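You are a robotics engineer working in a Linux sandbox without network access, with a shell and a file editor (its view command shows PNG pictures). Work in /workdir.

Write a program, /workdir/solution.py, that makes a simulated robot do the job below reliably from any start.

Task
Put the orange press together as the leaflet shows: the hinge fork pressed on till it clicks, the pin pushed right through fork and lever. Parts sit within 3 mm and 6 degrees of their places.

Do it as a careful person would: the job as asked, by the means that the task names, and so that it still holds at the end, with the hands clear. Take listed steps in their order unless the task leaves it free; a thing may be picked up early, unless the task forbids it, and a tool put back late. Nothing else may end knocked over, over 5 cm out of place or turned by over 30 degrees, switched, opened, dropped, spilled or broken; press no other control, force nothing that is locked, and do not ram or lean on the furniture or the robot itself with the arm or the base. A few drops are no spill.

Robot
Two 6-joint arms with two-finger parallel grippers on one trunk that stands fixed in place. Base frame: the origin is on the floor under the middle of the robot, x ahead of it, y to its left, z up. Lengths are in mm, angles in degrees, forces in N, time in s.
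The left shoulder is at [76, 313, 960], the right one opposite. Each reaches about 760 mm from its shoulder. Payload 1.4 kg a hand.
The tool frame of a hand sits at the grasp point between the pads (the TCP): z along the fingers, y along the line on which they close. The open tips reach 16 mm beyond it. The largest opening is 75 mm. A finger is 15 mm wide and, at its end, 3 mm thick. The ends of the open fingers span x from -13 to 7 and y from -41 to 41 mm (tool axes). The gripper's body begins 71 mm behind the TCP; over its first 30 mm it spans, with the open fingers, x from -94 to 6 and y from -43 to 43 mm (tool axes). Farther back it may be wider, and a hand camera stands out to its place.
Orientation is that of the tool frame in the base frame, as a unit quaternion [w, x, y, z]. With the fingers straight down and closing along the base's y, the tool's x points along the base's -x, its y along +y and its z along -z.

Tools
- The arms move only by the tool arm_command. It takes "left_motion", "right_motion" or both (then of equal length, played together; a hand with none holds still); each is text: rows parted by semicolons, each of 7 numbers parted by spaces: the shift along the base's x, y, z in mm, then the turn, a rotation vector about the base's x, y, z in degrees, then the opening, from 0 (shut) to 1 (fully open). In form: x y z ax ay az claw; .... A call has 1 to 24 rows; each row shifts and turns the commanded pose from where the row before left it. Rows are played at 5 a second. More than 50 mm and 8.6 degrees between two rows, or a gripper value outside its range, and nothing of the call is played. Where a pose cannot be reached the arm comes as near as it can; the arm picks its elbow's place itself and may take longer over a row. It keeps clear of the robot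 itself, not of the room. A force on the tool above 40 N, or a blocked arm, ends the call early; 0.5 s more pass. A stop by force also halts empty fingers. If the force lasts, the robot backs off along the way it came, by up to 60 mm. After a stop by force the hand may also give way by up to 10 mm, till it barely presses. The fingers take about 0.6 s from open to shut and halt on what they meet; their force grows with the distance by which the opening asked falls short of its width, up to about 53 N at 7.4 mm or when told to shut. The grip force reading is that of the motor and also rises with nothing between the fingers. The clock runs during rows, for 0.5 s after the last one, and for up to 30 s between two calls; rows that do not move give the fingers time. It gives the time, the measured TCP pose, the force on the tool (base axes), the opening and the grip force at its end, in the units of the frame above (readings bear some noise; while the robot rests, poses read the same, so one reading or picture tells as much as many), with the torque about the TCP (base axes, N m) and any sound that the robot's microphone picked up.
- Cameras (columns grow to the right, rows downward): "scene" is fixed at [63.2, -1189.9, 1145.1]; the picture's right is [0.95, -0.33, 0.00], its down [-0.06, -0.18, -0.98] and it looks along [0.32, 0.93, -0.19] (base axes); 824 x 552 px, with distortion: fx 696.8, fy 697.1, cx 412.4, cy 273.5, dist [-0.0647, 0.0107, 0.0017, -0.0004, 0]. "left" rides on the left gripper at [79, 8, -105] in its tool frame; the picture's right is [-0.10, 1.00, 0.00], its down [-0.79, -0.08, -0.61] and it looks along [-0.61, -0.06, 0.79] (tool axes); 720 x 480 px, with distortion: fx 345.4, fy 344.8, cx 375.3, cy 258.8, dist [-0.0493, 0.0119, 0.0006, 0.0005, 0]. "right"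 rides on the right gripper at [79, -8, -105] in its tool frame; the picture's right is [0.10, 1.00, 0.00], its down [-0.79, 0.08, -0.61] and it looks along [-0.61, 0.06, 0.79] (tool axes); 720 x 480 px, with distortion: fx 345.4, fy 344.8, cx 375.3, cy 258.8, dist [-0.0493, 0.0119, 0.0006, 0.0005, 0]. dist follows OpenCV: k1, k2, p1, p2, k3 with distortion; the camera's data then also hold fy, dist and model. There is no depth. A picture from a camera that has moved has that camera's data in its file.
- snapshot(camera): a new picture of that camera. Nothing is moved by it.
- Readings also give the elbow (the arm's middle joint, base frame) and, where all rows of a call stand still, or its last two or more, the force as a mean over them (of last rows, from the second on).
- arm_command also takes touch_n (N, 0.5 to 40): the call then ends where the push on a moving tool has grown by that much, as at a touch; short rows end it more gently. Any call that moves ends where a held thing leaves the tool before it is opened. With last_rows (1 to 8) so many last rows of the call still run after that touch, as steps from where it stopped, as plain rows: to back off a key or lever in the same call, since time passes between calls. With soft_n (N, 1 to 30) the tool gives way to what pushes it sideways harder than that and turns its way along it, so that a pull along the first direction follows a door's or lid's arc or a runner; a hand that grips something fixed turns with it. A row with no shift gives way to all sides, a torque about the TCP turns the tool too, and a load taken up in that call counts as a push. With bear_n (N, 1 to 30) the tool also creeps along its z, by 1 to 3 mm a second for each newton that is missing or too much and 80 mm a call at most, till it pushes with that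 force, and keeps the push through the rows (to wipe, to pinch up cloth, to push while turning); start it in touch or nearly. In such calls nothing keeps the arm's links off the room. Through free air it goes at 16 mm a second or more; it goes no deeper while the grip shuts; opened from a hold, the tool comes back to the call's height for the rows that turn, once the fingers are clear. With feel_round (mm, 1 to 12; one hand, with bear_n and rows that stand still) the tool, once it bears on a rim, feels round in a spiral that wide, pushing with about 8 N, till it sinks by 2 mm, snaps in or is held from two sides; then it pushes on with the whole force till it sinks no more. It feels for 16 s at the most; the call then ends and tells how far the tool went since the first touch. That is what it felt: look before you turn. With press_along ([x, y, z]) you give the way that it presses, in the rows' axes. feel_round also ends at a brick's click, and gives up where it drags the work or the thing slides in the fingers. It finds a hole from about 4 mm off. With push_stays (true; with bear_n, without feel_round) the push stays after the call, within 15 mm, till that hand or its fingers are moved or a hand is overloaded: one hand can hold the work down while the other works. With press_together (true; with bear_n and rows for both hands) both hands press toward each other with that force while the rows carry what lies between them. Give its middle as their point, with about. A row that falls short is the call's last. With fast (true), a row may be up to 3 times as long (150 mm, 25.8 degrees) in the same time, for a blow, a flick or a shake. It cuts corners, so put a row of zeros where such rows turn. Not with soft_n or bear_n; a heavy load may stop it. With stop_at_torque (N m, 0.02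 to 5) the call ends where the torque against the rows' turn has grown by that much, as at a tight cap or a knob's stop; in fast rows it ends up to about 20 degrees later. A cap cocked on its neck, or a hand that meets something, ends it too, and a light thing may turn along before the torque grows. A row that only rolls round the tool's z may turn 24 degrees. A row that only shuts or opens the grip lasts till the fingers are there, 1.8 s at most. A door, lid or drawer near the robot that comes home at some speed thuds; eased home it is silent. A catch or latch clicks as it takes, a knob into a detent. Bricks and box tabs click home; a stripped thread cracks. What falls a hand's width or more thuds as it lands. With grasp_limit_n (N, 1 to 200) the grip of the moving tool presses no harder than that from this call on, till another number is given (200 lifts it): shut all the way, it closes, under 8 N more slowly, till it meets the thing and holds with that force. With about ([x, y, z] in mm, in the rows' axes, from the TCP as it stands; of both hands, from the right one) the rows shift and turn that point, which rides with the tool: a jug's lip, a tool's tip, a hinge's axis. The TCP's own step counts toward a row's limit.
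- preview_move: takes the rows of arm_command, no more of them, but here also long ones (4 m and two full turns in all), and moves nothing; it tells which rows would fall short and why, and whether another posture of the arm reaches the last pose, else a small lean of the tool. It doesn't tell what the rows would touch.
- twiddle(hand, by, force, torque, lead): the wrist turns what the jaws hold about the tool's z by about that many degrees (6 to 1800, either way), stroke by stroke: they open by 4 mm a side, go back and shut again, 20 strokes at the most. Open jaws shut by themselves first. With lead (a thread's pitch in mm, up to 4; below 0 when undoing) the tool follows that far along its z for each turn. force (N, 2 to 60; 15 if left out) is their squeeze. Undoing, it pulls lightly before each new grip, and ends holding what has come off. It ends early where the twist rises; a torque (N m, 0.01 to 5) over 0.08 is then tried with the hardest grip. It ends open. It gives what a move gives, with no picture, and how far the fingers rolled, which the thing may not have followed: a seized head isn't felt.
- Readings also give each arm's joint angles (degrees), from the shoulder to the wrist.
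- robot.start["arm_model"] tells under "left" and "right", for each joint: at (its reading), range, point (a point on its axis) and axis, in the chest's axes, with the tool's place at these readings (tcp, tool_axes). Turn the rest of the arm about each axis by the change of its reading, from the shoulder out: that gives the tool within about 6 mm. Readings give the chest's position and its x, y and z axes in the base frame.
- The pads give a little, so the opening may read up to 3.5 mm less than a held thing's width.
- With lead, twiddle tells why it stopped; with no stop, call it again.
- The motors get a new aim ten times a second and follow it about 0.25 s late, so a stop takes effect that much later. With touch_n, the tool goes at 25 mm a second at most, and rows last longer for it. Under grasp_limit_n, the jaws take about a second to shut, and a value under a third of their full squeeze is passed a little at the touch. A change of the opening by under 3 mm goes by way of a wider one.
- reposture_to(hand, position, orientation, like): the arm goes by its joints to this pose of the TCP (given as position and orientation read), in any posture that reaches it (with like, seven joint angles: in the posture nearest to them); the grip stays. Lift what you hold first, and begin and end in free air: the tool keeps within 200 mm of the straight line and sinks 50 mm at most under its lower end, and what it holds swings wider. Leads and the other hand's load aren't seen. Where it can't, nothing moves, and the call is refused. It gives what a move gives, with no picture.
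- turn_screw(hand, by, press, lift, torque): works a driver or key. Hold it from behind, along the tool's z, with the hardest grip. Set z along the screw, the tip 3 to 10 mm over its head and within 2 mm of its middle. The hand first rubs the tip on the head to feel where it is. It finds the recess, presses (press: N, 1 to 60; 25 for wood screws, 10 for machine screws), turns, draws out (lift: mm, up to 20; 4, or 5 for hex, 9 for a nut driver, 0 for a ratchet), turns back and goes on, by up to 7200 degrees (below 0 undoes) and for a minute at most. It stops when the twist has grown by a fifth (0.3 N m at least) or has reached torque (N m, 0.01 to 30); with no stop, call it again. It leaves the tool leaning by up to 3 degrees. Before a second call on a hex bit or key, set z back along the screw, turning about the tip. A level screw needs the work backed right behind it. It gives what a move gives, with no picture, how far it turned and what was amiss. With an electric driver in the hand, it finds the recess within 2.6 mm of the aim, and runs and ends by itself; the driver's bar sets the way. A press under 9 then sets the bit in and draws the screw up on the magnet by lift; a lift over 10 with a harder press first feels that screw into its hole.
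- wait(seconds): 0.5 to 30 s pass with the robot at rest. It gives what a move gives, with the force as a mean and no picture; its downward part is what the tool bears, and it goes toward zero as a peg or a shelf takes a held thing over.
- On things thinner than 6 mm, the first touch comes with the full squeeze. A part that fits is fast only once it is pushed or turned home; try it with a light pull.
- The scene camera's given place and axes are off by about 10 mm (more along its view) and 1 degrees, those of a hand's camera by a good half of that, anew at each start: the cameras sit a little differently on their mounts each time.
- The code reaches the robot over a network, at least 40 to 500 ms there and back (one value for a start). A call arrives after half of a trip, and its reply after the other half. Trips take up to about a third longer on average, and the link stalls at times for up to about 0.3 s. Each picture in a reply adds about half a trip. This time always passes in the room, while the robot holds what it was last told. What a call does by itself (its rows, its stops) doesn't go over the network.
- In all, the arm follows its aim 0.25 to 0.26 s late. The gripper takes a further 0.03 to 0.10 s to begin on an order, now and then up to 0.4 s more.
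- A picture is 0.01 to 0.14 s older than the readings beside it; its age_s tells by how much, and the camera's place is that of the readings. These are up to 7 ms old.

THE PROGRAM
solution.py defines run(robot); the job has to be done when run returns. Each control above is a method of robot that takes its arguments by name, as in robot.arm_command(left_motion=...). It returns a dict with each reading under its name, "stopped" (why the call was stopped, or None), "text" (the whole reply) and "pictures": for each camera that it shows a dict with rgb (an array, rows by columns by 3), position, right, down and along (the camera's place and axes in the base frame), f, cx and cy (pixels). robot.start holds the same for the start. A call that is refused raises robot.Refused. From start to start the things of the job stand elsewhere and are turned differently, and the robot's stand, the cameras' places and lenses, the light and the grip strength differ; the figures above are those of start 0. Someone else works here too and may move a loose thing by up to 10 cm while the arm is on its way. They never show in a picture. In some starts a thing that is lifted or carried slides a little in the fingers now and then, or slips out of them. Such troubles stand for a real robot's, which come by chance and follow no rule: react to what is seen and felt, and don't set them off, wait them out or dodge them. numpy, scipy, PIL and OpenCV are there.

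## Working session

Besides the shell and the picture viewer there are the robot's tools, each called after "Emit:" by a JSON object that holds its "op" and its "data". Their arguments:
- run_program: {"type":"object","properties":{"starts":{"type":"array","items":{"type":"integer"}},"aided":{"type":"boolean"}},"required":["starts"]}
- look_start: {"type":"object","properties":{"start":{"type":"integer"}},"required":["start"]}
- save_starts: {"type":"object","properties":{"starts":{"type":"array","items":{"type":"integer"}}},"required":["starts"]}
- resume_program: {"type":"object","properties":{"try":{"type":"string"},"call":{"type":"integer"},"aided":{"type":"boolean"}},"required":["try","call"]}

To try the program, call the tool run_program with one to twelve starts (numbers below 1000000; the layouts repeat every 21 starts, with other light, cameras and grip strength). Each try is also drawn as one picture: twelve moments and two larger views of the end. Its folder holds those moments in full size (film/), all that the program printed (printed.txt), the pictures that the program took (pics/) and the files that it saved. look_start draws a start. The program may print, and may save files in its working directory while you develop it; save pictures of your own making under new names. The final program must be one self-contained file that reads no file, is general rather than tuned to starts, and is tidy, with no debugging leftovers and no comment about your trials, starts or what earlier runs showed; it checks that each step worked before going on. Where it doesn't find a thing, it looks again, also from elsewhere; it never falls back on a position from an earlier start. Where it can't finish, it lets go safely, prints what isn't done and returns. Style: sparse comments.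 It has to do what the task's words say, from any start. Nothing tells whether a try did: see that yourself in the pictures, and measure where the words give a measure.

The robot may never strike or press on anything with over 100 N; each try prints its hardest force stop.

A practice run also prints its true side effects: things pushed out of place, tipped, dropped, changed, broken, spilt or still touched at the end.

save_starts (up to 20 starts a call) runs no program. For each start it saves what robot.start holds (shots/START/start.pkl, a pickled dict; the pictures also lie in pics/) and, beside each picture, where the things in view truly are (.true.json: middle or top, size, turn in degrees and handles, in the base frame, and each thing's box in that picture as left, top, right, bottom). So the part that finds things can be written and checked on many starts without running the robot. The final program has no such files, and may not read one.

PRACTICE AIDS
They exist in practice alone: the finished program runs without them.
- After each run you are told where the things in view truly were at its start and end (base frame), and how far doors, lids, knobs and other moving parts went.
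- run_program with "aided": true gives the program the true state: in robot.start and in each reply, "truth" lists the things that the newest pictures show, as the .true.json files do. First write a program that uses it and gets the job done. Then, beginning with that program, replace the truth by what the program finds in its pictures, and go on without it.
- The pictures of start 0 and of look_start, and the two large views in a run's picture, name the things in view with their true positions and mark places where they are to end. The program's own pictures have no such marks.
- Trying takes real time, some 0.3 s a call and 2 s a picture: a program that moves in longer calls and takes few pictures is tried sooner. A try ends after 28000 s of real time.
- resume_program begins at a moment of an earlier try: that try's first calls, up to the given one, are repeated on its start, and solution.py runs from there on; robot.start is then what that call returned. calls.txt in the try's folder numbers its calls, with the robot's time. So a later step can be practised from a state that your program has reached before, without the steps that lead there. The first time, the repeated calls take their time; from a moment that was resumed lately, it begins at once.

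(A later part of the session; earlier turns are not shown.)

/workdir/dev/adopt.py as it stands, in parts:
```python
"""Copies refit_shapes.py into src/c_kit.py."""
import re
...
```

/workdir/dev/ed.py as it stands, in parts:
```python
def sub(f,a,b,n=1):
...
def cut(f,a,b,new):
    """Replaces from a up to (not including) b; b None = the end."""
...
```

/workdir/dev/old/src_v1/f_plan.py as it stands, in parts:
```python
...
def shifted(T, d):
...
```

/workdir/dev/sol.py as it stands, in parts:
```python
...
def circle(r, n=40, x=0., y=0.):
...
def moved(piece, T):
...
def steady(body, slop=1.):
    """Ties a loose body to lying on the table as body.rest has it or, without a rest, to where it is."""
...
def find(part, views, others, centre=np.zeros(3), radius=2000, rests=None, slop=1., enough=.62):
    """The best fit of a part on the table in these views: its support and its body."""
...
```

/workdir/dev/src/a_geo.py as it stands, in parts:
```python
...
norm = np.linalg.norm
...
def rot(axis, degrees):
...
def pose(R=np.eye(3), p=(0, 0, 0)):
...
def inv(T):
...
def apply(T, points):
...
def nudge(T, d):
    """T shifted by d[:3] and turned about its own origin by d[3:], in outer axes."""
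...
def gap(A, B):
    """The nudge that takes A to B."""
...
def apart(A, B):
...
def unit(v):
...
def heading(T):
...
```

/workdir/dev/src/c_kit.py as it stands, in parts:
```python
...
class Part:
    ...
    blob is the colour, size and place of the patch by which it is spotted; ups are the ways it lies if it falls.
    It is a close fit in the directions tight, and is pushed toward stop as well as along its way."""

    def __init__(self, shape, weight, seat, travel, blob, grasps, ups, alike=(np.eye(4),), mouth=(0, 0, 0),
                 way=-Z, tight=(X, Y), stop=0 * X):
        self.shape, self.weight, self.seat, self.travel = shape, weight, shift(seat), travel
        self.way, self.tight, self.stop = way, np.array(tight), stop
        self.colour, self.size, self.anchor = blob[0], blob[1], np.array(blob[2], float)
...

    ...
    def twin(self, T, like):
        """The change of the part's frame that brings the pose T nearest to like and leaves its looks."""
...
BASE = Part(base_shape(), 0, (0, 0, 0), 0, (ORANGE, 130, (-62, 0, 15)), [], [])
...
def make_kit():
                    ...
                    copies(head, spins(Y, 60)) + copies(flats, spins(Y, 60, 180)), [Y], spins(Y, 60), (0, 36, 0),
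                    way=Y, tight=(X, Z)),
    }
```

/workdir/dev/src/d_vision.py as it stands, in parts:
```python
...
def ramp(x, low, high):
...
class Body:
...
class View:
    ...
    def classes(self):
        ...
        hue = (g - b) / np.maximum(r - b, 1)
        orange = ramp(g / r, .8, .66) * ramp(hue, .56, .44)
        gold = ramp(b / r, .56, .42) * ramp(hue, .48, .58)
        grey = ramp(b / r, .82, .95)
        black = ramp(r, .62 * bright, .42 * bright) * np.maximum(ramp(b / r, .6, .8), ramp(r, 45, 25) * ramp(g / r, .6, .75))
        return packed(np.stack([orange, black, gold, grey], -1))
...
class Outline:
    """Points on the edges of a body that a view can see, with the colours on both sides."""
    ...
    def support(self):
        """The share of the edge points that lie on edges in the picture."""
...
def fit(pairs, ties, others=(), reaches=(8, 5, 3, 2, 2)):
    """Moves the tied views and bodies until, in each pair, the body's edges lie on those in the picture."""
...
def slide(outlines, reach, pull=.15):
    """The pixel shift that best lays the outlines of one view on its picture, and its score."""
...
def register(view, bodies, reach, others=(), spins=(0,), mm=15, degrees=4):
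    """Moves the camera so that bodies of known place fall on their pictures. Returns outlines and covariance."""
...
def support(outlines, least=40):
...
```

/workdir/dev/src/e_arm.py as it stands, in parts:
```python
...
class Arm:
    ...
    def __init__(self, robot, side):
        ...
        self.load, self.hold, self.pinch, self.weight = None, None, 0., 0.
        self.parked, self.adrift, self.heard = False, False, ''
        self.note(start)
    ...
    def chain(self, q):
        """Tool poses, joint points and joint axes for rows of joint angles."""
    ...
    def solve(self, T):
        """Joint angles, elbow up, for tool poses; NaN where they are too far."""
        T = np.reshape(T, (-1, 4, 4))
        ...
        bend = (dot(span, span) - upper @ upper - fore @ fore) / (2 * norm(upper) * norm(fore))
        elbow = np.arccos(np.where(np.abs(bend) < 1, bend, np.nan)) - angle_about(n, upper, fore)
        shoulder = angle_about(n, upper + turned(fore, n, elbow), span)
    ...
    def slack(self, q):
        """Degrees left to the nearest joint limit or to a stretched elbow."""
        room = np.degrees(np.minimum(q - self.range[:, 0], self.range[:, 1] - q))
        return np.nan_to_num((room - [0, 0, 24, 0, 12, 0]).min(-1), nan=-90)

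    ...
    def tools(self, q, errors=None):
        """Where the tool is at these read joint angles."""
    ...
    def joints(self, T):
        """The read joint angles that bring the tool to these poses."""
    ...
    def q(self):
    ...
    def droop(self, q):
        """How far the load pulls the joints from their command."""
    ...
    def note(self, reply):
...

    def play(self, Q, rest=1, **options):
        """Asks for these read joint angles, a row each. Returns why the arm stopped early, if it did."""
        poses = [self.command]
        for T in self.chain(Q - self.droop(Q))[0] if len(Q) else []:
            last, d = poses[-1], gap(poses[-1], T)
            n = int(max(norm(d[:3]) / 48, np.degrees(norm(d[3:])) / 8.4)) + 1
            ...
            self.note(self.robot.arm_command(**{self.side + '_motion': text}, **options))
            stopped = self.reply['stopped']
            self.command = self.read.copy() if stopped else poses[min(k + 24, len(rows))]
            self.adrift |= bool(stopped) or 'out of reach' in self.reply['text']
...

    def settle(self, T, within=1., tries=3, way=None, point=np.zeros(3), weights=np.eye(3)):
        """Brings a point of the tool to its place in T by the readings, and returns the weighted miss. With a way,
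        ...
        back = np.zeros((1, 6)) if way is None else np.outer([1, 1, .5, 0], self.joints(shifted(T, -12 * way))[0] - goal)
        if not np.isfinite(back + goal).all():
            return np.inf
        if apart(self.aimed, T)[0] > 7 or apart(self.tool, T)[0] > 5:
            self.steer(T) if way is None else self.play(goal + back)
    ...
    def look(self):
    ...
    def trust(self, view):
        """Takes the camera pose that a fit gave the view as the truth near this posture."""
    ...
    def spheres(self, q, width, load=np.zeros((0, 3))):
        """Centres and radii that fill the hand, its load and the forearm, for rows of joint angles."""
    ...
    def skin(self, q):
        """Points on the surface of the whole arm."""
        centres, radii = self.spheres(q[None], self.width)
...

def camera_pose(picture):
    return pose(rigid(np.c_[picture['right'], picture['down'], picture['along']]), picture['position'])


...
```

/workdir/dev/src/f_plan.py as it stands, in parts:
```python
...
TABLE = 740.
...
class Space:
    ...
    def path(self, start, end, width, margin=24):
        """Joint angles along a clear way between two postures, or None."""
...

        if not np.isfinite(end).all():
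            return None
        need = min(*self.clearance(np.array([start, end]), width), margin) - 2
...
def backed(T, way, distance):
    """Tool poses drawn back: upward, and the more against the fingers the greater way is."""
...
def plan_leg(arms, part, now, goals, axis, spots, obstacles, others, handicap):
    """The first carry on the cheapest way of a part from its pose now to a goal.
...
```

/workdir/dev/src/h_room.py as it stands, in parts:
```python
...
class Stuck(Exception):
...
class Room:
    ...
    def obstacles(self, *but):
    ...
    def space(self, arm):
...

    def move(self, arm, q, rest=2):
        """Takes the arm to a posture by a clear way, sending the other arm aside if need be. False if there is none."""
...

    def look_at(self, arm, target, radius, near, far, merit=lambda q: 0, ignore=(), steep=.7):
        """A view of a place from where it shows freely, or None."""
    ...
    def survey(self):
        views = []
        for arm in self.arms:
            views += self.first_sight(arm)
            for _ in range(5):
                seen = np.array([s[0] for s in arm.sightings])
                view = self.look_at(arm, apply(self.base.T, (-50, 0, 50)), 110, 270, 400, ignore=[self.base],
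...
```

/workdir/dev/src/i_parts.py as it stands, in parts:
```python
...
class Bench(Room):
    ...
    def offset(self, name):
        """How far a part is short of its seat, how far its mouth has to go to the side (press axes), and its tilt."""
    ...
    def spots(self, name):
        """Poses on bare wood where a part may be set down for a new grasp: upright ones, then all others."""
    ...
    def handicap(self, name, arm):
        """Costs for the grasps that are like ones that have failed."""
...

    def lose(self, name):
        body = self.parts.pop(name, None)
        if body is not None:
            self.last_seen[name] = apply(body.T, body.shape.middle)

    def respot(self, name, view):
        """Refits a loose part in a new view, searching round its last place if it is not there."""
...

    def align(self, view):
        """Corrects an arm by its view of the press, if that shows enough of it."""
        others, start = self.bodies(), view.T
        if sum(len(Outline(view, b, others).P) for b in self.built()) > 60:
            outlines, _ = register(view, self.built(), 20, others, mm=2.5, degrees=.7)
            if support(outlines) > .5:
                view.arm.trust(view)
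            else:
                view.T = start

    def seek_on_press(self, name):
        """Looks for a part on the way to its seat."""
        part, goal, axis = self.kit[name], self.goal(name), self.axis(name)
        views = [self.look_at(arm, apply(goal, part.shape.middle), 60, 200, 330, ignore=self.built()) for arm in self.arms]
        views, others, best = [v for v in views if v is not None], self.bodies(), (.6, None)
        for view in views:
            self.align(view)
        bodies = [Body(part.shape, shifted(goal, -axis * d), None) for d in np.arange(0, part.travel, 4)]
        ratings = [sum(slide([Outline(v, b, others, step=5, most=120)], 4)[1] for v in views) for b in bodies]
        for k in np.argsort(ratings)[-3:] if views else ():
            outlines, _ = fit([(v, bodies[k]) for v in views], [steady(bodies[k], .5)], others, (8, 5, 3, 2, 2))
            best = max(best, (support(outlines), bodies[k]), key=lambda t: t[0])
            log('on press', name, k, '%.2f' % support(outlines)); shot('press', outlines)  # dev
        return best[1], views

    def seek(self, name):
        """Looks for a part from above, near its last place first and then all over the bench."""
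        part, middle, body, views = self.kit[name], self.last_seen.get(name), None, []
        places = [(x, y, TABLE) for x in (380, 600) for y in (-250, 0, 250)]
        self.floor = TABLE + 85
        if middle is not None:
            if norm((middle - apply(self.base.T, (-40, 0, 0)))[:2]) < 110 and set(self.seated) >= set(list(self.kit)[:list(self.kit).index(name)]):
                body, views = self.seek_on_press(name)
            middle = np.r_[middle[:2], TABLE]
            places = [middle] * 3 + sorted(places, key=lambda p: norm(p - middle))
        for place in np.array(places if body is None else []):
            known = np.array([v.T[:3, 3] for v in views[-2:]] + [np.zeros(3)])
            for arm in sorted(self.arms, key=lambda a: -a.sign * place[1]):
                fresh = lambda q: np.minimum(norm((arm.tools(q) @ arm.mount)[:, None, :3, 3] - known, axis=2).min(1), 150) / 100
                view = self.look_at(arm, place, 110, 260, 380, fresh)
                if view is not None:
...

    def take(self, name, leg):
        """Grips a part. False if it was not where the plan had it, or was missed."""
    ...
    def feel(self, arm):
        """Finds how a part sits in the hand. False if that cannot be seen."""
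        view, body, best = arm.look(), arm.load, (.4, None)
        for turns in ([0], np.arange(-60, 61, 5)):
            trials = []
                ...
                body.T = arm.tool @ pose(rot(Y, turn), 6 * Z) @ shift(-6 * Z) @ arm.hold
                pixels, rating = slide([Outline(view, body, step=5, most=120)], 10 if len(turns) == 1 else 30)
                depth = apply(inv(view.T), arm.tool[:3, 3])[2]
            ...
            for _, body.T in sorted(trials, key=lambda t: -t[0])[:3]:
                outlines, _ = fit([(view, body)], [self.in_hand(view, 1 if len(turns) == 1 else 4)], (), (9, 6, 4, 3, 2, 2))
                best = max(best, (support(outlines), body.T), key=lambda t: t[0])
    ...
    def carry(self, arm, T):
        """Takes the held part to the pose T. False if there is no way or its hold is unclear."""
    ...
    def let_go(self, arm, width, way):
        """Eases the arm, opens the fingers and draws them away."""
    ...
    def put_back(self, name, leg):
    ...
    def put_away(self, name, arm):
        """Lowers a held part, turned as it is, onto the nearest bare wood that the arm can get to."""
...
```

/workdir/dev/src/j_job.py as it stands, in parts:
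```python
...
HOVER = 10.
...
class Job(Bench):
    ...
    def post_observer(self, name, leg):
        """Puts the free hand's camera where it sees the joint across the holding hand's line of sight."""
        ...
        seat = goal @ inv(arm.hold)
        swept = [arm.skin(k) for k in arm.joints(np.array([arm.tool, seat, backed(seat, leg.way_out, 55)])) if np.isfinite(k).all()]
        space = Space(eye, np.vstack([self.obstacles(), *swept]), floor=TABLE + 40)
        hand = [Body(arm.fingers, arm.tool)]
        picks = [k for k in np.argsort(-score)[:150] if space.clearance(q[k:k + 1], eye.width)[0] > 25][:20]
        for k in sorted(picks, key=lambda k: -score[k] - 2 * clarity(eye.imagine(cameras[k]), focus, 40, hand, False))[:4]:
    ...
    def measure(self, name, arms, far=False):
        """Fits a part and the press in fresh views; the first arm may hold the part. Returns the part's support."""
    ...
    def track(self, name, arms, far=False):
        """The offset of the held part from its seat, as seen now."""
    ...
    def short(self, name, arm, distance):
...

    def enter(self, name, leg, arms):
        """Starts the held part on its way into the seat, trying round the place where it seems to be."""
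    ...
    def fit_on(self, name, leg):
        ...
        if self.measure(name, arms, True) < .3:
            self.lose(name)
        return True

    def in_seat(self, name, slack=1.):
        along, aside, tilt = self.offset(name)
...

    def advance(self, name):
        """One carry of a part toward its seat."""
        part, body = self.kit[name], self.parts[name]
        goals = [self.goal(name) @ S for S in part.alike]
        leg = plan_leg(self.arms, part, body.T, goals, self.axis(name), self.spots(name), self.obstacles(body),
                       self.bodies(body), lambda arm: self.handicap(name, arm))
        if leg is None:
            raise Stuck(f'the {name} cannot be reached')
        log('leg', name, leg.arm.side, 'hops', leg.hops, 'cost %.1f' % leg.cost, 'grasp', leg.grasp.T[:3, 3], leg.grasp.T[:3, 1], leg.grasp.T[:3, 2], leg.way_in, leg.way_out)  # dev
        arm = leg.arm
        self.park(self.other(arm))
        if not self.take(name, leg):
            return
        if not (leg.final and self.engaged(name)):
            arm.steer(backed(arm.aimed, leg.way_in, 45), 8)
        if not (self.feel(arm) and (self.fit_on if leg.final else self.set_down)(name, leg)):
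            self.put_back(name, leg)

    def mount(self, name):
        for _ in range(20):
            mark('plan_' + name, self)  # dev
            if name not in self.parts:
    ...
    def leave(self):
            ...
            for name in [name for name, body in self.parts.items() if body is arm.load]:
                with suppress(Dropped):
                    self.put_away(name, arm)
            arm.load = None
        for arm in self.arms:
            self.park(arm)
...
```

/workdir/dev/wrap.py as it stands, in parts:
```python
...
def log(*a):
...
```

```bash
cd /workdir/dev; cp -r src old/src_v3; cat ed.py; sed -n 1,60p src/b_mesh.py; cat x5.py | head -30; python - <<'E'
import pickle
s=pickle.load(open('/workdir/shots/0/start.pkl','rb'))
print(s['arm_model']['left']['range'])
E
```

```text
def sub(f,a,b,n=1):
    s=open('/workdir/dev/src/'+f).read(); assert s.count(a)==n,(f,a,s.count(a)); open('/workdir/dev/src/'+f,'w').write(s.replace(a,b))
def cut(f,a,b,new):
    """Replaces from a up to (not including) b; b None = the end."""
    s=open('/workdir/dev/src/'+f).read(); assert s.count(a)==1,(f,a,s.count(a)); i=s.index(a); j=len(s) if b is None else s.index(b,i+1)
    open('/workdir/dev/src/'+f,'w').write(s[:i]+new+s[j:])


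# ---------------------------------------------------------------- meshes

OTHER, ORANGE, BLACK, GOLD, GREY, STEEL = range(6)
PAINTED = (ORANGE, BLACK, GOLD, GREY)


def loft(rings, colour, bevel=0., hollow=False):
    """A closed surface through rings of points: capped, or joined end to end if hollow."""
    rings = np.array(rings, float)
    k, n = rings.shape[:2]
    i, j = [g.ravel() for g in np.mgrid[:k - 1 + hollow, :n]]
    a, b, c, d = i * n + j, i * n + (j + 1) % n, (i + 1) % k * n + (j + 1) % n, (i + 1) % k * n + j
    faces = [np.c_[a, b, c], np.c_[a, c, d]]
    if not hollow:
        j = np.arange(1, n - 1)
        faces += [np.c_[0 * j, j + 1, j], np.c_[0 * j, j, j + 1] + (k - 1) * n]
    V, F = rings.reshape(-1, 3), np.vstack(faces)
    return V, F if np.linalg.det(V[F]).sum() > 0 else F[:, ::-1], colour, bevel


def level(outline, z):
    return np.c_[outline, np.full(len(outline), z)]


def circle(r, n=40, x=0., y=0.):
    a = np.arange(n) * 2 * np.pi / n
    return np.c_[x + r * np.cos(a), y + r * np.sin(a)]


def rect(x0, x1, y0, y1):
    return np.array([[x0, y0], [x1, y0], [x1, y1], [x0, y1]], float)


def square(side):
    return rect(-side / 2, side / 2, -side / 2, side / 2)


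def rounded(corners, radii, n=6):
    out = []
    for a, b, c, r in zip(np.roll(corners, 1, 0), corners, np.roll(corners, -1, 0), radii):
        u, v = unit(b - a), unit(c - b)
        m, k = np.array([u[1], -u[0]]), np.array([v[1], -v[0]])
        t = np.arctan2(m[1], m[0]) + np.linspace(0, np.arccos(u @ v), n)
        out.append(b - r * (m + k) / (1 + m @ k) + r * np.c_[np.cos(t), np.sin(t)])
    return np.vstack(out)


def prism(outline, z0, z1, colour, bevel=0., hole=None):
    rings = [level(outline, z0), level(outline, z1)]
    if hole is not None:
        rings += [level(hole, z1), level(hole, z0)]
    return loft(rings, colour, bevel, hole is not None)


def lathe(profile, colour, n=40, x=0., bevel=0., hollow=False):
    return loft([level(circle(r, n, x), z) for r, z in profile], colour, bevel, hollow)



def _work(self):
    arm = self.arms[1]
    out = []
    for p, R in (((500, -40, 990), aim(25, 30)), ((450, -150, 990), aim(20, 5))):
        T = pose(R, p)
        g = arm.joints(T)[0]
        arm.play(np.linspace(arm.q, g, 8))
        log('posture', np.degrees(g))
        up = arm.joints(shifted(T, 12 * Z))[0] - g
        log('up', np.degrees(up))
        wide = np.sign(up) * np.maximum(np.abs(up), np.radians([.5, 1.2, 2.5, 2, .8, .8]))
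        variants = {'now': np.outer([1, 1, .5, 0], up), 'slow': np.outer([1, 1, .7, .45, .3, .2, .12, .06, .03, 0], up),
                    'wide': np.outer([1, 1, .5, 0], wide), 'wideslow': np.outer([1, 1, .7, .45, .3, .2, .12, .06, .03, 0], wide),
                    'dither': np.outer([(-.8) ** k for k in range(14)] + [0], wide),
                    'dither2': np.outer(np.repeat([(-.72) ** k for k in range(10)] + [0], 2), wide)}
        for name, rows in variants.items():
            Q, P, D = [], [], []
            for k in range(8):
                arm.play(g + rows + self.rng.normal(0, .003, 6) * np.r_[np.ones(len(rows) - 3), 0, 0, 0][:, None])
                Q.append(np.degrees(arm.q - g)); P.append(gap(T, arm.tool)[:3])
                if k % 2:
                    arm.steer(shifted(T, -8 * Z), 2); D.append(gap(T, arm.tool)[:3] - P[-1])
            np.set_printoptions(precision=2)
            log(name, 'mean', np.mean(Q, 0), 'sd', np.std(Q, 0), 'pos sd', np.std(P, 0), 'veer', np.mean(D, 0), np.std(D, 0))
Job.work = _work
[[-148.0, 173.0], [-88.0, 118.0], [0.0, 0.0], [2.0, 175.0], [-88.0, 88.0], [2.0, 178.0], [-118.0, 118.0]]
```

```bash
cd /workdir/dev; sed -n 60,96p src/b_mesh.py
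```

```text
def moved(piece, T):
    return (apply(T, piece[0]), piece[1][:, ::int(np.sign(np.linalg.det(T)))], *piece[2:])


class Shape:
    def __init__(self, *pieces):
        first = np.cumsum([0] + [len(p[0]) for p in pieces])
        self.V = np.vstack([p[0] for p in pieces])
        self.F = np.vstack([p[1] + o for p, o in zip(pieces, first)])
        self.colour, bevel = [np.concatenate([np.full(len(p[1]), p[k]) for p in pieces]) for k in (2, 3)]
        a, b, c = self.V[self.F].transpose(1, 0, 2)
        self.area = norm(cross(b - a, c - a), axis=1) / 2
        self.N = unit(cross(b - a, c - a))
        self.level = dot(self.N, a)
        ends = np.stack([self.F, np.roll(self.F, -1, 1)], -1).reshape(-1, 2)
        pairs = np.argsort(ends.min(1) * len(self.V) + ends.max(1), kind='stable').reshape(-1, 2)
        bend = dot(self.N[pairs[:, 0] // 3], self.N[pairs[:, 1] // 3])
        pairs, bend = pairs[bend < .9999], bend[bend < .9999]
        self.E, self.sides = ends[pairs[:, 0]], pairs // 3
        self.along = unit(self.V[self.E[:, 1]] - self.V[self.E[:, 0]])
        self.convex = dot(cross(*self.N[self.sides].transpose(1, 0, 2)), self.along) > 0
        self.crease = bend < .75
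        self.bevel = bevel[self.sides[:, 0]] * (self.crease & self.convex)
        self.middle = (self.V.min(0) + self.V.max(0)) / 2
        self.radius = norm(self.V - self.middle, axis=1).max()

    @lru_cache(maxsize=None)
    def cloud(self, step):
        """Surface points about step apart."""
        rng = np.random.default_rng(0)
        n = int(8 * self.area.sum() / step ** 2)
        tri = self.V[self.F[rng.choice(len(self.F), n, p=self.area / self.area.sum())]]
        P = np.vstack([self.V, (tri * rng.dirichlet([1, 1, 1], n)[..., None]).sum(1)])
        P = P[np.argsort(-norm(P - self.middle, axis=1))]
        return P[np.unique(np.floor(P / step), axis=0, return_index=True)[1]]
```

```bash
cd /workdir/dev; cat > p1.py <<'E'
from ed import *
# colours
sub('d_vision.py', """        orange = ramp(g / r, .8, .66) * ramp(hue, .56, .44)
""", """        dark = ramp(r, .34 * bright, .24 * bright) * ramp(g / r, .46, .6)
        orange = ramp(g / r, .8, .66) * ramp(hue, .56, .44) * (1 - dark)
""")
sub('d_vision.py', "black = ramp(r, .62 * bright, .42 * bright) * np.maximum(ramp(b / r, .6, .8), ramp(r, 45, 25) * ramp(g / r, .6, .75))",
    "black = np.maximum(ramp(r, .62 * bright, .42 * bright) * ramp(b / r, .6, .8), dark)")
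# arm
sub('e_arm.py', "self.parked, self.adrift, self.heard = False, False, ''", "self.parked, self.heard = False, ''")
sub('e_arm.py', '"""Joint angles, elbow up, for tool poses; NaN where they are too far."""', '"""Joint angles, elbow up, for tool poses; the elbow is stretched where they are too far."""')
sub('e_arm.py', "np.arccos(np.where(np.abs(bend) < 1, bend, np.nan))", "np.arccos(np.clip(bend, -1, 1))")
sub('e_arm.py', "return np.nan_to_num((room - [0, 0, 24, 0, 12, 0]).min(-1), nan=-90)", "return (room - [0, 0, 24, 0, 12, 0]).min(-1)")
sub('e_arm.py', """        for T in self.chain(Q - self.droop(Q))[0] if len(Q) else []:
""", """        for T in self.commands(Q) if len(Q) else []:
""")
sub('e_arm.py', """    def play(self, Q, rest=1, **options):
""", """    def commands(self, Q):
        low, high = self.range.T
        return self.chain(np.clip(Q - self.droop(Q), low + np.radians([.3, .3, 17, .3, .3, .3]), high - np.radians(.3)))[0]

    def play(self, Q, rest=1, **options):
""")
cut('e_arm.py', "            stopped = self.reply['stopped']\n", "    def settle(", '''            stopped = self.reply['stopped'] or 'out of reach' in self.reply['text'] and 'out of reach'
            self.command, self.heard = poses[min(k + 24, len(rows))], self.heard + str(self.reply.get('heard', ''))
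            if self.load is not None and (self.width < .3 * self.pinch or 'left the tool' in str(stopped)):
                self.load = None
                self.anchor()
                raise Dropped
            if stopped:
                log('stopped', self.side, stopped, self.reply['text'].partition('out of reach')[2][:130])  # dev
                self.anchor()
                return stopped

    def anchor(self):
        """Sets the command anew to where the arm is, since a stop leaves it unknown."""
        self.command, T = self.read.copy(), self.commands(self.q[None])[0]
        with suppress(self.robot.Refused):
            self.note(self.robot.reposture_to(
                hand=self.side, position=T[:3, 3].tolist(), like=list(self.reply[self.side + '_joint angles']),
                orientation=np.roll(Rotation.from_matrix(T[:3, :3]).as_quat(), 1).tolist()))
            self.command = T
        log('anchor', self.command is T, apart(self.read, T))  # dev

    def steer(self, T, step=12., rest=1, **options):
        """Commands a straight line to the tool pose T, or as far along it as the arm reaches."""
        start = self.aimed
        n = int(max(apart(start, T)[0] / step, apart(start, T)[1] / 4)) + 1
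        Q = self.joints(np.array([nudge(start, gap(start, T) * (k + 1) / n) for k in range(n)]))
        Q = Q[np.minimum.accumulate(self.slack(Q)) > min(-4, self.slack(self.asked) - 1)]
        return self.play(Q, max(rest, not len(Q)), **options)

''')
sub('e_arm.py', """        if not np.isfinite(back + goal).all():
            return np.inf
""", """        if self.slack(goal) < -4:
            return np.inf
""")
cut('e_arm.py', '        """Points on the surface of the whole arm."""', "\n\ndef camera_pose", '''        """Points on a shell round the whole arm, which the other arm may touch but not enter."""
        centres, radii = self.spheres(q[None], self.width)
        _, shoulder, elbow = self.chain(q)[1][0, :3]
        centres, radii = np.r_[centres[0], np.linspace(shoulder, elbow, 7)], np.r_[radii, [45] * 7]
        ball = unit(np.random.default_rng(0).normal(size=(60, 3)))
        few = (radii > 0) | (np.arange(len(radii)) % 8 == 0)
        return np.r_[centres, (centres[few, None] + ball * (radii[few, None, None] + 12)).reshape(-1, 3)]
''')
sub('f_plan.py', """        if not np.isfinite(end).all():
""", """        if self.arm.slack(end) < -4:
""")
# room
cut('h_room.py', "    def move(self, arm, q, rest=2):", "    def look_at(", '''    def move(self, arm, q, rest=2, shoo=True):
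        """Takes the arm to a posture by a clear way, sending the other arm aside if need be. False if there is none."""
        arm.bias = np.eye(4)
        way, other = self.space(arm).path(arm.q, q, max(arm.width, arm.opening)), self.other(arm)
        stopped = 'out of reach'
        if way is not None:
            arm.parked = False
            stopped = arm.play(np.r_[way[1:-1:2], [q]], rest)
            if not stopped and rest and apart(arm.tool, arm.aimed)[0] > 20:
                log('move fell short', arm.side, apart(arm.tool, arm.aimed))  # dev
                arm.steer(arm.tool)
                return False
        else:  # dev
            log('no way', arm.side, np.degrees(q))  # dev
        if stopped == 'out of reach' and shoo and other.load is None and not other.parked:
            self.park(other, False)
            return self.move(arm, q, rest, False)
        return not stopped

    def park(self, arm, shoo=True):
        if not arm.parked:
            arm.parked = self.move(arm, arm.joints(pose(aim(0, 10), (300, arm.sign * 430, 985)))[0], 0, shoo)

''')
# kit
sub('c_kit.py', """    It is a close fit in the directions tight, and is pushed toward stop as well as along its way.\"\"\"""",
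    """    It is a close fit in the directions tight, and is pushed toward stop as well as along its way.
    The command may run ahead of it by shove at most, which limits the push.\"\"\"""")
sub('c_kit.py', "way=-Z, tight=(X, Y), stop=0 * X):", "way=-Z, tight=(X, Y), stop=0 * X, shove=45):")
sub('c_kit.py', "self.way, self.tight, self.stop = way, np.array(tight), stop", "self.way, self.tight, self.stop, self.shove = way, np.array(tight), stop, shove")
sub('c_kit.py', "way=Y, tight=(X, Z)),", "way=Y, tight=(X, Z), shove=16),")
# parts
cut('i_parts.py', "    def lose(self, name):", "    def respot(", '''    def lose(self, name):
        if name in self.parts:
            self.last_seen[name] = self.parts.pop(name).T

''')
cut('i_parts.py', "    def align(self, view):", "    def take(", '''    def align(self, view):
        """Corrects an arm by its view of the press, if that shows enough of it, or finds that the press has moved."""
        def registered():
            view.T = start
            return support(register(view, built, 20, others, mm=2.5, degrees=.7)[0]) > .5

        others, built, start = self.bodies(), self.built(), view.T
        points, poses = sum(len(Outline(view, b, others).P) for b in built), [b.T for b in built]
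        if points > 60 and registered():
            return view.arm.trust(view)
        view.T = start
        score, base = find(BASE, [view], self.bodies(*built), self.base.T[:3, 3], 250) if points > 150 else (0, None)
        if score > .5 and (apart(base.T, self.base.T)[0] > 8 or apart(base.T, self.base.T)[1] > 4):
            for body in built:
                body.T = pose(rot(Z, heading(base.T)), (*base.T[:2, 3], TABLE)) @ inv(poses[0]) @ body.T
            log('PRESS MOVED?', score, gap(poses[0], self.base.T) * DEG)  # dev
            if registered():
                return view.arm.trust(view)
            for body, T in zip(built, poses):
                body.T, view.T = T, start

    def seek_on_press(self, name):
        """Looks for a part where it was last seen and on the way to its seat."""
        part, best = self.kit[name], (.55, None)
        views = [self.look_at(arm, apply(self.goal(name), part.shape.middle), 60, 200, 330, ignore=self.built()) for arm in self.arms]
        views, others = [v for v in views if v is not None], self.bodies()
        for view in views:
            self.align(view)
        bodies = [Body(part.shape, shifted(self.goal(name), -self.axis(name) * d), None) for d in np.arange(0, part.travel, 4)]
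        ratings = [sum(slide([Outline(v, b, others, step=5, most=120)], 4)[1] for v in views) for b in bodies]
        trials = [bodies[k] for k in {0, *np.argsort(ratings)[-3:]}] + [Body(part.shape, self.last_seen[name], None)]
        for body in trials if views else ():
            outlines, _ = fit([(v, body) for v in views], [steady(body, .5)], others, (8, 5, 3, 2, 2))
            best = max(best, (support(outlines), body), key=lambda t: t[0])
            log('on press', name, '%.2f' % support(outlines), gap(self.goal(name), body.T) * DEG); shot('press', outlines)  # dev
        return best[1], views

    def seek(self, name):
        """Looks for a part from above, near its last place first and then all over the bench."""
        part, body, views = self.kit[name], None, []
        places = [(x, y, TABLE) for x in (380, 600) for y in (-250, 0, 250)]
        self.floor = TABLE + 85
        if name in self.last_seen:
            middle = np.r_[apply(self.last_seen[name], part.shape.middle)[:2], TABLE]
            if norm(middle - apply(self.base.T, (-40, 0, 0))) < 110:
                body, views = self.seek_on_press(name)
            places = [middle] * 3 + sorted(places, key=lambda p: norm(p - middle))
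        for place in np.array(places if body is None else []):
            known = np.array([v.T[:3, 3] for v in views[-2:]] + [np.zeros(3)])
            for arm in sorted(self.arms, key=lambda a: -a.sign * place[1]):
                fresh = lambda q: np.minimum(norm((arm.tools(q) @ arm.mount)[:, None, :3, 3] - known, axis=2).min(1), 150) / 100
                view = self.look_at(arm, place, 110, 260, 380, fresh)
                if view is not None:
                    views = views[-2:] + [view]
                    break
            score, body = find(part, views, self.bodies(), place, 330) if views else (0, None)
            log('seek', name, '%.2f' % score, body and (apply(body.T, body.shape.middle), body.T[2, :3]))  # dev
            mark('seek_' + name, (self, views, place))  # dev
            if score > (.75 if len(views) == 1 else .55):
                break
            body = None
        self.floor = TABLE
        if body is None:
            raise Stuck(f'the {name} was not found')
        self.parts[name] = body

''')
sub('i_parts.py', """        view, body, best = arm.look(), arm.load, (.4, None)
""", """        view, body, others, best = arm.look(), arm.load, self.built(), (.4, None)
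""")
sub('i_parts.py', "slide([Outline(view, body, step=5, most=120)], 10", "slide([Outline(view, body, others, step=5, most=120)], 10")
sub('i_parts.py', "1 if len(turns) == 1 else 4)], (), (9,", "1 if len(turns) == 1 else 4)], others, (9,")
# job
sub('j_job.py', """        swept = [arm.skin(k) for k in arm.joints(np.array([arm.tool, seat, backed(seat, leg.way_out, 55)])) if np.isfinite(k).all()]
""", """        way = [nudge(arm.tool, gap(arm.tool, seat) * t) for t in np.linspace(0, 1, 5)] + [backed(seat, leg.way_out, 55)]
        swept = [arm.skin(k) for k in arm.joints(np.array(way))]
""")
sub('j_job.py', "eye.width)[0] > 25][:20]", "eye.width)[0] > 20][:20]")
cut('j_job.py', "    def enter(self, name, leg, arms):", "    def in_seat(", '''    def rub(self, name, arm, radius):
        """Goes round the commanded pose across the part's way, so that a chamfer may catch."""
        tight = self.kit[name].tight @ self.goal(name)[:3, :3].T
        ring = circle(radius, 10)[:, :len(tight)] @ tight
        arm.play(arm.joints(np.array([shifted(arm.aimed, d) for d in [*ring, *ring[:2], 0 * Z]])))

    def enter(self, name, leg, arms):
        """Starts the held part on its way into the seat, trying round the place where it seems to be."""
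        arm, part, axis = arms[0], self.kit[name], self.axis(name)
        for attempt in range(8):
            if attempt in (3, 6):
                arms[:] = self.post_observer(name, leg)
            aim = (attempt % 3 > 0) * 1.2 * np.array([np.cos(attempt * np.pi), np.sin(attempt * 2.)])[:len(part.tight)]
            ahead = self.poise(name, arms, aim @ part.tight)
            poised = shifted(arm.aimed, axis * ahead)
            for depth, radius in ((8, 0), (13, 4), (16, 7))[:len(part.tight) + 1]:
                arm.steer(shifted(poised, axis * depth), 2)
                if radius:
                    self.rub(name, arm, radius)
                along, aside, tilt = self.track(name, arms)
                log('entered', radius, '%.1f' % (along - part.travel), aside, '%.1f' % tilt, arm.force)  # dev
                if along < part.travel - 4:
                    return
                if norm(part.tight @ aside) > 2.5:
                    break
        raise Unsure

    def push_home(self, name, leg, arms):
        """Pushes a part on, harder and with a rub where it sticks, until it is in its seat; the fork has to click."""
        arm, part, along, stalls = arms[0], self.kit[name], self.offset(name)[0], 0
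        for _ in range(10):
            more = (5, 10, 14, 20, 30, 45)[stalls]
            T = self.short(name, arm, max(along - part.shove, -more))
            if arm.steer(shifted(T, self.goal(name)[:3, :3] @ part.stop * (3 + more) / 2), 6) == 'out of reach':
                arms[:] = self.post_observer(name, leg)
            elif stalls and along > 3:
                self.rub(name, arm, 2 + stalls)
            before, (along, aside, tilt) = along, self.track(name, arms, True)
            log('home', more, '%.1f' % along, aside, '%.1f' % tilt, arm.force, arm.heard)  # dev
            self.clicked |= name == 'fork' and along < 1.5 and ('snap' in arm.heard or more == 45)
            stalls += along > before - 5 or along < 3
            if stalls == 6 or (self.clicked if name == 'fork' else along < 1.5 and aside @ part.stop < .8):
                break
        if along > max(part.travel - 14, 5):
            raise Unsure

    def fit_on(self, name, leg):
        arm, body = leg.arm, self.parts[name]
        arm.hold, arm.heard = arm.hold @ inv(leg.target) @ self.goal(name), ''
        body.T = arm.tool @ arm.hold
        engaged, hover = self.engaged(name), self.kit[name].travel + HOVER
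        if not engaged and not self.carry(arm, self.short(name, arm, hover) @ arm.hold):
            return False
        arms = self.post_observer(name, leg)
        mark('hover_' + name, (self, leg, arms))  # dev
        try:
            self.track(name, arms, True)
            if not engaged:
                self.enter(name, leg, arms)
            self.push_home(name, leg, arms)
        except Unsure:
            log('UNSURE')  # dev
            arm.steer(shifted(arm.tool, -self.axis(name) * max(hover + 15 - self.offset(name)[0], 10)))
            return False
        self.let_go(arm, leg.grasp.width + 14, leg.way_out)
        body.rest = None
        if self.measure(name, arms, True) < .4 or not self.in_seat(name):
            self.lose(name)
        return True

''')
cut('j_job.py', "    def advance(self, name):", "    def mount(", '''    def advance(self, name):
        """One carry of a part toward its seat."""
        part, body, goal, engaged = self.kit[name], self.parts[name], self.goal(name), self.engaged(name)
        goals = [goal @ inv(part.twin(body.T, goal))] if engaged else [goal @ S for S in part.alike]
        leg = plan_leg(self.arms, part, body.T, goals, self.axis(name), iter(()) if engaged else self.spots(name),
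                       self.obstacles(body), self.bodies(body), lambda arm: self.handicap(name, arm))
        if leg is None:
            raise Stuck(f'the {name} cannot be reached')
        log('leg', name, leg.arm.side, 'hops', leg.hops, 'cost %.1f' % leg.cost, 'grasp', leg.grasp.T[:3, 3], leg.grasp.T[:3, 1], leg.grasp.T[:3, 2], leg.way_in, leg.way_out)  # dev
        arm = leg.arm
        self.park(self.other(arm))
        if not self.take(name, leg):
            return
        if engaged:
            self.fit_on(name, leg) or self.put_back(name, leg)
            return
        arm.steer(backed(arm.aimed, leg.way_in, 45), 8)
        if not (self.feel(arm) and (self.fit_on if leg.final else self.set_down)(name, leg)):
            self.put_back(name, leg)

''')
sub('j_job.py', """                for arm in self.arms:
                    arm.load = None
                self.lose(name)
        raise""", """                self.lose(name)
        raise""")
sub('j_job.py', """                with suppress(Dropped):
                    self.put_away(name, arm)
            arm.load = None
""", """                with suppress(Dropped):
                    self.put_away(name, arm)
""")
E
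python p1.py && python build.py dev && grep -n "adrift\|isfinite" src/*
```

```text
1968 lines
```

```bash
cd /workdir/dev; cat > p2.py <<'E'
from ed import *
sub('j_job.py', """        arm, body = leg.arm, self.parts[name]
        arm.hold, arm.heard = arm.hold @ inv(leg.target) @ self.goal(name), ''
        body.T = arm.tool @ arm.hold
        engaged, hover = self.engaged(name), self.kit[name].travel + HOVER
""", """        arm, part, body = leg.arm, self.kit[name], self.parts[name]
        engaged, hover = self.engaged(name), part.travel + HOVER
        arm.hold, arm.heard = arm.hold @ part.twin(body.T if engaged else leg.target, self.goal(name)), ''
        body.T = arm.tool @ arm.hold
""")
sub('j_job.py', """        if engaged:
            self.fit_on(name, leg) or self.put_back(name, leg)
            return
        arm.steer(backed(arm.aimed, leg.way_in, 45), 8)
        if not (self.feel(arm) and (self.fit_on if leg.final else self.set_down)(name, leg)):
""", """        if not engaged:
            arm.steer(backed(arm.aimed, leg.way_in, 45), 8)
        if not ((engaged or self.feel(arm)) and (self.fit_on if leg.final else self.set_down)(name, leg)):
""")
E
python p2.py && python build.py dev; df -h /workdir | tail -1; du -sh ../runs; free -m; (while true; do free -m | sed -n 2p; ps aux --sort=-rss | sed -n 2p | cut -c1-90; sleep 60; done > /tmp/mem.txt 2>&1 &)
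```

```text
1966 lines
/dev/vda        252G  3.7G   78G   5% /
2.1G	../runs
               total        used        free      shared  buff/cache   available
Mem:            3984         340        3438          13         435        3644
Swap:              0           0           0
```

Emit:
{"op": "run_program", "data": {"starts": [46,56,22,23,26,27,28,29]}}

```text
start 46: the program ran to its end; ended at 249 s after 122 calls; force stops 0; side effects: none; picture: runs/020_start46/film.png
truly, at the start (base frame, mm): column sleeve middle [344.0, -228.0, 777.0], turned -133.0 degrees; ring bracket middle [717.0, -207.0, 757.0], turned -47.0 degrees; juice funnel middle [573.0, 373.0, 771.0], turned 165.0 degrees; cone strainer middle [438.0, 373.0, 765.0], turned -95.0 degrees; press lever middle [470.0, 235.0, 774.0], turned 178.0 degrees; hinge pin middle [443.0, -114.0, 749.0], turned 174.0 degrees; hinge fork middle [446.0, -249.0, 768.0], turned 67.0 degrees; clay griddle middle [440.0, -430.0, 755.0], turned -70.0 degrees; brazier base middle [491.0, -635.0, 799.0], turned -90.0 degrees; banana leaf tamale middle [240.0, 816.0, 760.0], turned 2.0 degrees; corn husk tamale middle [310.0, 816.0, 760.0], turned 1.0 degrees; banana leaf tamale middle [378.0, 816.0, 760.0], turned 2.0 degrees; pot frame middle [625.0, -410.0, 750.0], turned -90.0 degrees; corn husk tamale middle [450.0, 816.0, 760.0], turned -1.0 degrees
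truly, at the end (base frame, mm): column sleeve middle [565.0, -10.0, 793.0], turned -91.0 degrees; ring bracket middle [717.0, -207.0, 757.0], turned -47.0 degrees; juice funnel middle [573.0, 373.0, 771.0], turned 165.0 degrees; cone strainer middle [438.0, 373.0, 765.0], turned -95.0 degrees; press lever middle [470.0, 235.0, 774.0], turned 178.0 degrees; hinge pin middle [443.0, -114.0, 749.0], turned 174.0 degrees; hinge fork middle [446.0, -249.0, 768.0], turned 67.0 degrees; clay griddle middle [440.0, -430.0, 755.0], turned -70.0 degrees; brazier base middle [491.0, -635.0, 799.0], turned -90.0 degrees; pot frame middle [625.0, -410.0, 750.0], turned -90.0 degrees; banana leaf tamale middle [240.0, 816.0, 760.0], turned 2.0 degrees
STUCK the ring cannot be reached
cpu 45 missing ['ring', 'funnel', 'strainer', 'fork', 'lever', 'pin']

start 56: the program ran to its end; ended at 1150 s after 780 calls; force stops 0; side effects: none; picture: runs/020_start56/film.png
truly, at the start (base frame, mm): column sleeve middle [412.0, -18.0, 777.0], turned -108.0 degrees; ring bracket middle [302.0, -324.0, 757.0], turned 173.0 degrees; juice funnel middle [654.0, -16.0, 771.0], turned -50.0 degrees; cone strainer middle [598.0, 232.0, 765.0], turned 7.0 degrees; press lever middle [470.0, 51.0, 774.0], turned 131.0 degrees; hinge pin middle [212.0, -170.0, 749.0], turned -106.0 degrees; hinge fork middle [334.0, -90.0, 768.0], turned 21.0 degrees; orange press base middle [437.0, -150.0, 812.0], turned -135.0 degrees; orange press leaflet middle [618.0, -300.0, 873.0], turned -135.0 degrees; pot frame middle [152.0, -520.0, 750.0], turned -135.0 degrees
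truly, at the end (base frame, mm): column sleeve middle [392.0, -195.0, 793.0], turned -135.0 degrees; ring bracket middle [432.0, -155.0, 846.0], turned -135.0 degrees; juice funnel middle [450.0, -138.0, 835.0], turned 10.0 degrees; cone strainer middle [451.0, -137.0, 866.0], turned -6.0 degrees; press lever middle [459.0, -129.0, 894.0], turned -135.0 degrees; hinge pin middle [212.0, -170.0, 749.0], turned -106.0 degrees; hinge fork middle [390.0, -197.0, 894.0], turned -135.0 degrees; pot frame middle [152.0, -520.0, 750.0], turned -135.0 degrees; orange press leaflet middle [618.0, -300.0, 873.0], turned -135.0 degrees; orange press base middle [437.0, -150.0, 812.0], turned -135.0 degrees
STUCK the pin cannot be reached
cpu 245 missing ['pin']

start 22: the program ran to its end; ended at 667 s after 362 calls; force stops 0; side effects: none; picture: runs/020_start22/film.png
truly, at the start (base frame, mm): column sleeve middle [254.0, -203.0, 777.0], turned 14.0 degrees; ring bracket middle [468.0, -287.0, 757.0], turned -135.0 degrees; juice funnel middle [622.0, 306.0, 771.0], turned 6.0 degrees; cone strainer middle [316.0, 342.0, 765.0], turned -29.0 degrees; press lever middle [388.0, 176.0, 774.0], turned 162.0 degrees; hinge pin middle [279.0, -75.0, 749.0], turned 5.0 degrees; hinge fork middle [265.0, -349.0, 768.0], turned 167.0 degrees; orange press base middle [465.0, -48.0, 812.0], turned -90.0 degrees; orange press leaflet middle [699.0, 26.0, 873.0], turned -89.0 degrees
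truly, at the end (base frame, mm): column sleeve middle [465.0, -110.0, 793.0], turned 180.0 degrees; ring bracket middle [465.0, -54.0, 846.0], turned -90.0 degrees; juice funnel middle [466.0, -30.0, 835.0], turned 17.0 degrees; cone strainer middle [467.0, -30.0, 866.0], turned 14.0 degrees; press lever middle [465.0, -19.0, 895.0], turned -90.0 degrees; hinge pin middle [456.0, -110.0, 907.0], turned -89.0 degrees; hinge fork middle [465.0, -113.0, 894.0], turned -90.0 degrees; clay griddle middle [340.0, -530.0, 755.0], turned -70.0 degrees; pot frame middle [525.0, -510.0, 750.0], turned -90.0 degrees; banana leaf tamale middle [278.0, 716.0, 760.0], turned 2.0 degrees; corn husk tamale middle [350.0, 716.0, 760.0], turned -1.0 degrees; corn husk tamale middle [210.0, 716.0, 760.0], turned 1.0 degrees; brazier base middle [391.0, -735.0, 799.0], turned -90.0 degrees; banana leaf tamale middle [140.0, 716.0, 760.0], turned 2.0 degrees; tamale tray middle [245.0, 780.0, 746.0], turned 0.0 degrees
done
cpu 134 missing []

start 23: the program ran to its end; ended at 832 s after 461 calls; force stops 0; side effects: none; picture: runs/020_start23/film.png
truly, at the start (base frame, mm): column sleeve middle [468.0, -69.0, 777.0], turned 153.0 degrees; ring bracket middle [584.0, -239.0, 757.0], turned 166.0 degrees; juice funnel middle [690.0, 259.0, 771.0], turned 174.0 degrees; cone strainer middle [477.0, 318.0, 765.0], turned -19.0 degrees; press lever middle [447.0, 126.0, 774.0], turned 179.0 degrees; hinge pin middle [433.0, -142.0, 749.0], turned 18.0 degrees; hinge fork middle [420.0, -221.0, 768.0], turned 73.0 degrees; clay griddle middle [440.0, -530.0, 755.0], turned -70.0 degrees; banana leaf tamale middle [240.0, 716.0, 760.0], turned 2.0 degrees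; corn husk tamale middle [310.0, 716.0, 760.0], turned 1.0 degrees; banana leaf tamale middle [378.0, 716.0, 760.0], turned 2.0 degrees; corn husk tamale middle [450.0, 716.0, 760.0], turned -1.0 degrees; tamale tray middle [345.0, 780.0, 746.0], turned 0.0 degrees; brazier base middle [491.0, -735.0, 799.0], turned -90.0 degrees; banana leaf tamale middle [313.0, 846.0, 760.0], turned -2.0 degrees
truly, at the end (base frame, mm): column sleeve middle [566.0, -110.0, 793.0], turned 90.0 degrees; ring bracket middle [565.0, -54.0, 846.0], turned -90.0 degrees; juice funnel middle [566.0, -30.0, 835.0], turned 157.0 degrees; cone strainer middle [566.0, -30.0, 866.0], turned -16.0 degrees; press lever middle [566.0, -19.0, 895.0], turned -90.0 degrees; hinge pin middle [556.0, -110.0, 907.0], turned -90.0 degrees; hinge fork middle [565.0, -113.0, 894.0], turned -90.0 degrees; clay griddle middle [440.0, -530.0, 755.0], turned -70.0 degrees; pot frame middle [625.0, -510.0, 750.0], turned -90.0 degrees; brazier base middle [491.0, -735.0, 799.0], turned -90.0 degrees
done
cpu 158 missing []

start 26: the program ran to its end; ended at 1206 s after 715 calls; force stops 0; side effects: none; picture: runs/020_start26/film.png
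truly, at the start (base frame, mm): column sleeve middle [380.0, -131.0, 777.0], turned -165.0 degrees; ring bracket middle [593.0, -295.0, 757.0], turned 114.0 degrees; juice funnel middle [665.0, 327.0, 771.0], turned -37.0 degrees; cone strainer middle [414.0, 269.0, 765.0], turned -69.0 degrees; press lever middle [508.0, 154.0, 774.0], turned -179.0 degrees; hinge pin middle [435.0, -95.0, 749.0], turned 174.0 degrees; hinge fork middle [421.0, -284.0, 768.0], turned -178.0 degrees; clay griddle middle [440.0, -530.0, 755.0], turned -70.0 degrees; banana leaf tamale middle [240.0, 716.0, 760.0], turned 2.0 degrees; corn husk tamale middle [310.0, 716.0, 760.0], turned 1.0 degrees; banana leaf tamale middle [378.0, 716.0, 760.0], turned 2.0 degrees; corn husk tamale middle [450.0, 716.0, 760.0], turned -1.0 degrees; tamale tray middle [345.0, 780.0, 746.0], turned 0.0 degrees; brazier base middle [491.0, -735.0, 799.0], turned -90.0 degrees; pot frame middle [625.0, -510.0, 750.0], turned -90.0 degrees; banana leaf tamale middle [313.0, 846.0, 760.0], turned -2.0 degrees
truly, at the end (base frame, mm): column sleeve middle [567.0, -118.0, 793.0], turned 99.0 degrees; ring bracket middle [558.0, -63.0, 846.0], turned -81.0 degrees; juice funnel middle [553.0, -40.0, 835.0], turned -18.0 degrees; cone strainer middle [553.0, -40.0, 866.0], turned -41.0 degrees; press lever middle [555.0, -27.0, 894.0], turned -83.0 degrees; hinge pin middle [557.0, -120.0, 907.0], turned -81.0 degrees; hinge fork middle [567.0, -121.0, 894.0], turned -81.0 degrees; clay griddle middle [440.0, -530.0, 755.0], turned -70.0 degrees; pot frame middle [625.0, -510.0, 750.0], turned -90.0 degrees; brazier base middle [491.0, -735.0, 799.0], turned -90.0 degrees
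done
cpu 201 missing []

start 27: the program ran to its end; ended at 959 s after 486 calls; force stops 0; side effects: none; picture: runs/020_start27/film.png
truly, at the start (base frame, mm): column sleeve middle [488.0, -87.0, 777.0], turned -110.0 degrees; ring bracket middle [591.0, -250.0, 757.0], turned -76.0 degrees; juice funnel middle [645.0, 308.0, 771.0], turned 102.0 degrees; cone strainer middle [465.0, 309.0, 765.0], turned -115.0 degrees; press lever middle [511.0, 174.0, 774.0], turned -166.0 degrees; hinge pin middle [458.0, 40.0, 749.0], turned 109.0 degrees; hinge fork middle [405.0, -201.0, 768.0], turned -81.0 degrees; clay griddle middle [490.0, -480.0, 755.0], turned -70.0 degrees; banana leaf tamale middle [290.0, 766.0, 760.0], turned 2.0 degrees; corn husk tamale middle [360.0, 766.0, 760.0], turned 1.0 degrees; banana leaf tamale middle [428.0, 766.0, 760.0], turned 2.0 degrees; brazier base middle [541.0, -685.0, 799.0], turned -90.0 degrees; corn husk tamale middle [499.0, 766.0, 760.0], turned -1.0 degrees; tamale tray middle [395.0, 830.0, 746.0], turned 0.0 degrees
truly, at the end (base frame, mm): column sleeve middle [615.0, -60.0, 793.0], turned -90.0 degrees; ring bracket middle [615.0, -4.0, 846.0], turned -90.0 degrees; juice funnel middle [615.0, 19.0, 835.0], turned 147.0 degrees; cone strainer middle [615.0, 18.0, 866.0], turned -89.0 degrees; press lever middle [613.0, 32.0, 895.0], turned -89.0 degrees; hinge pin middle [607.0, -60.0, 907.0], turned -90.0 degrees; hinge fork middle [615.0, -63.0, 894.0], turned -89.0 degrees; clay griddle middle [490.0, -480.0, 755.0], turned -70.0 degrees; brazier base middle [541.0, -685.0, 799.0], turned -90.0 degrees; pot frame middle [675.0, -460.0, 750.0], turned -90.0 degrees
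done
cpu 126 missing []

start 28: the program ran to its end; ended at 932 s after 518 calls; force stops 0; side effects: none; picture: runs/020_start28/film.png
truly, at the start (base frame, mm): column sleeve middle [357.0, -220.0, 777.0], turned 67.0 degrees; ring bracket middle [485.0, -284.0, 757.0], turned 26.0 degrees; juice funnel middle [614.0, 317.0, 771.0], turned 163.0 degrees; cone strainer middle [459.0, 308.0, 765.0], turned 71.0 degrees; press lever middle [477.0, 166.0, 774.0], turned -172.0 degrees; hinge pin middle [395.0, -107.0, 749.0], turned -173.0 degrees; hinge fork middle [359.0, -322.0, 768.0], turned -41.0 degrees; orange press base middle [565.0, 2.0, 812.0], turned -90.0 degrees; banana leaf tamale middle [240.0, 766.0, 760.0], turned 2.0 degrees; corn husk tamale middle [310.0, 766.0, 760.0], turned 1.0 degrees; banana leaf tamale middle [378.0, 766.0, 760.0], turned 2.0 degrees; corn husk tamale middle [450.0, 766.0, 760.0], turned -1.0 degrees
truly, at the end (base frame, mm): column sleeve middle [565.0, -61.0, 793.0], turned 0.0 degrees; ring bracket middle [565.0, -4.0, 846.0], turned -90.0 degrees; juice funnel middle [565.0, 18.0, 835.0], turned 89.0 degrees; cone strainer middle [566.0, 19.0, 866.0], turned 61.0 degrees; press lever middle [565.0, 31.0, 894.0], turned -89.0 degrees; hinge pin middle [556.0, -60.0, 907.0], turned 91.0 degrees; hinge fork middle [565.0, -63.0, 894.0], turned -90.0 degrees; clay griddle middle [440.0, -480.0, 755.0], turned -70.0 degrees; brazier base middle [491.0, -685.0, 799.0], turned -90.0 degrees; corn husk tamale middle [310.0, 766.0, 760.0], turned 1.0 degrees; banana leaf tamale middle [240.0, 766.0, 760.0], turned 2.0 degrees; pot frame middle [625.0, -460.0, 750.0], turned -90.0 degrees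; banana leaf tamale middle [378.0, 766.0, 760.0], turned 2.0 degrees; corn husk tamale middle [450.0, 766.0, 760.0], turned -1.0 degrees
done
cpu 156 missing []

start 29: the program ran to its end; ended at 789 s after 411 calls; force stops 0; side effects: none; picture: runs/020_start29/film.png
truly, at the start (base frame, mm): column sleeve middle [584.0, -155.0, 777.0], turned -58.0 degrees; ring bracket middle [452.0, -255.0, 757.0], turned 77.0 degrees; juice funnel middle [577.0, 364.0, 771.0], turned 52.0 degrees; cone strainer middle [364.0, 299.0, 765.0], turned -98.0 degrees; press lever middle [450.0, 193.0, 774.0], turned 1.0 degrees; hinge pin middle [354.0, -131.0, 749.0], turned 158.0 degrees; hinge fork middle [320.0, -313.0, 768.0], turned 105.0 degrees; orange press base middle [515.0, 2.0, 812.0], turned -90.0 degrees; clay griddle middle [390.0, -480.0, 755.0], turned -70.0 degrees
truly, at the end (base frame, mm): column sleeve middle [515.0, -60.0, 793.0], turned -90.0 degrees; ring bracket middle [515.0, -4.0, 846.0], turned -90.0 degrees; juice funnel middle [516.0, 19.0, 835.0], turned 91.0 degrees; cone strainer middle [517.0, 19.0, 866.0], turned -90.0 degrees; press lever middle [515.0, 31.0, 895.0], turned -89.0 degrees; hinge pin middle [507.0, -60.0, 907.0], turned -90.0 degrees; hinge fork middle [515.0, -63.0, 894.0], turned -90.0 degrees; clay griddle middle [390.0, -480.0, 755.0], turned -70.0 degrees; pot frame middle [575.0, -460.0, 750.0], turned -90.0 degrees; brazier base middle [441.0, -685.0, 799.0], turned -90.0 degrees; banana leaf tamale middle [328.0, 766.0, 760.0], turned 2.0 degrees; corn husk tamale middle [260.0, 766.0, 760.0], turned 1.0 degrees; corn husk tamale middle [400.0, 766.0, 760.0], turned -1.0 degrees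; banana leaf tamale middle [190.0, 766.0, 760.0], turned 2.0 degrees
done
cpu 123 missing []
```

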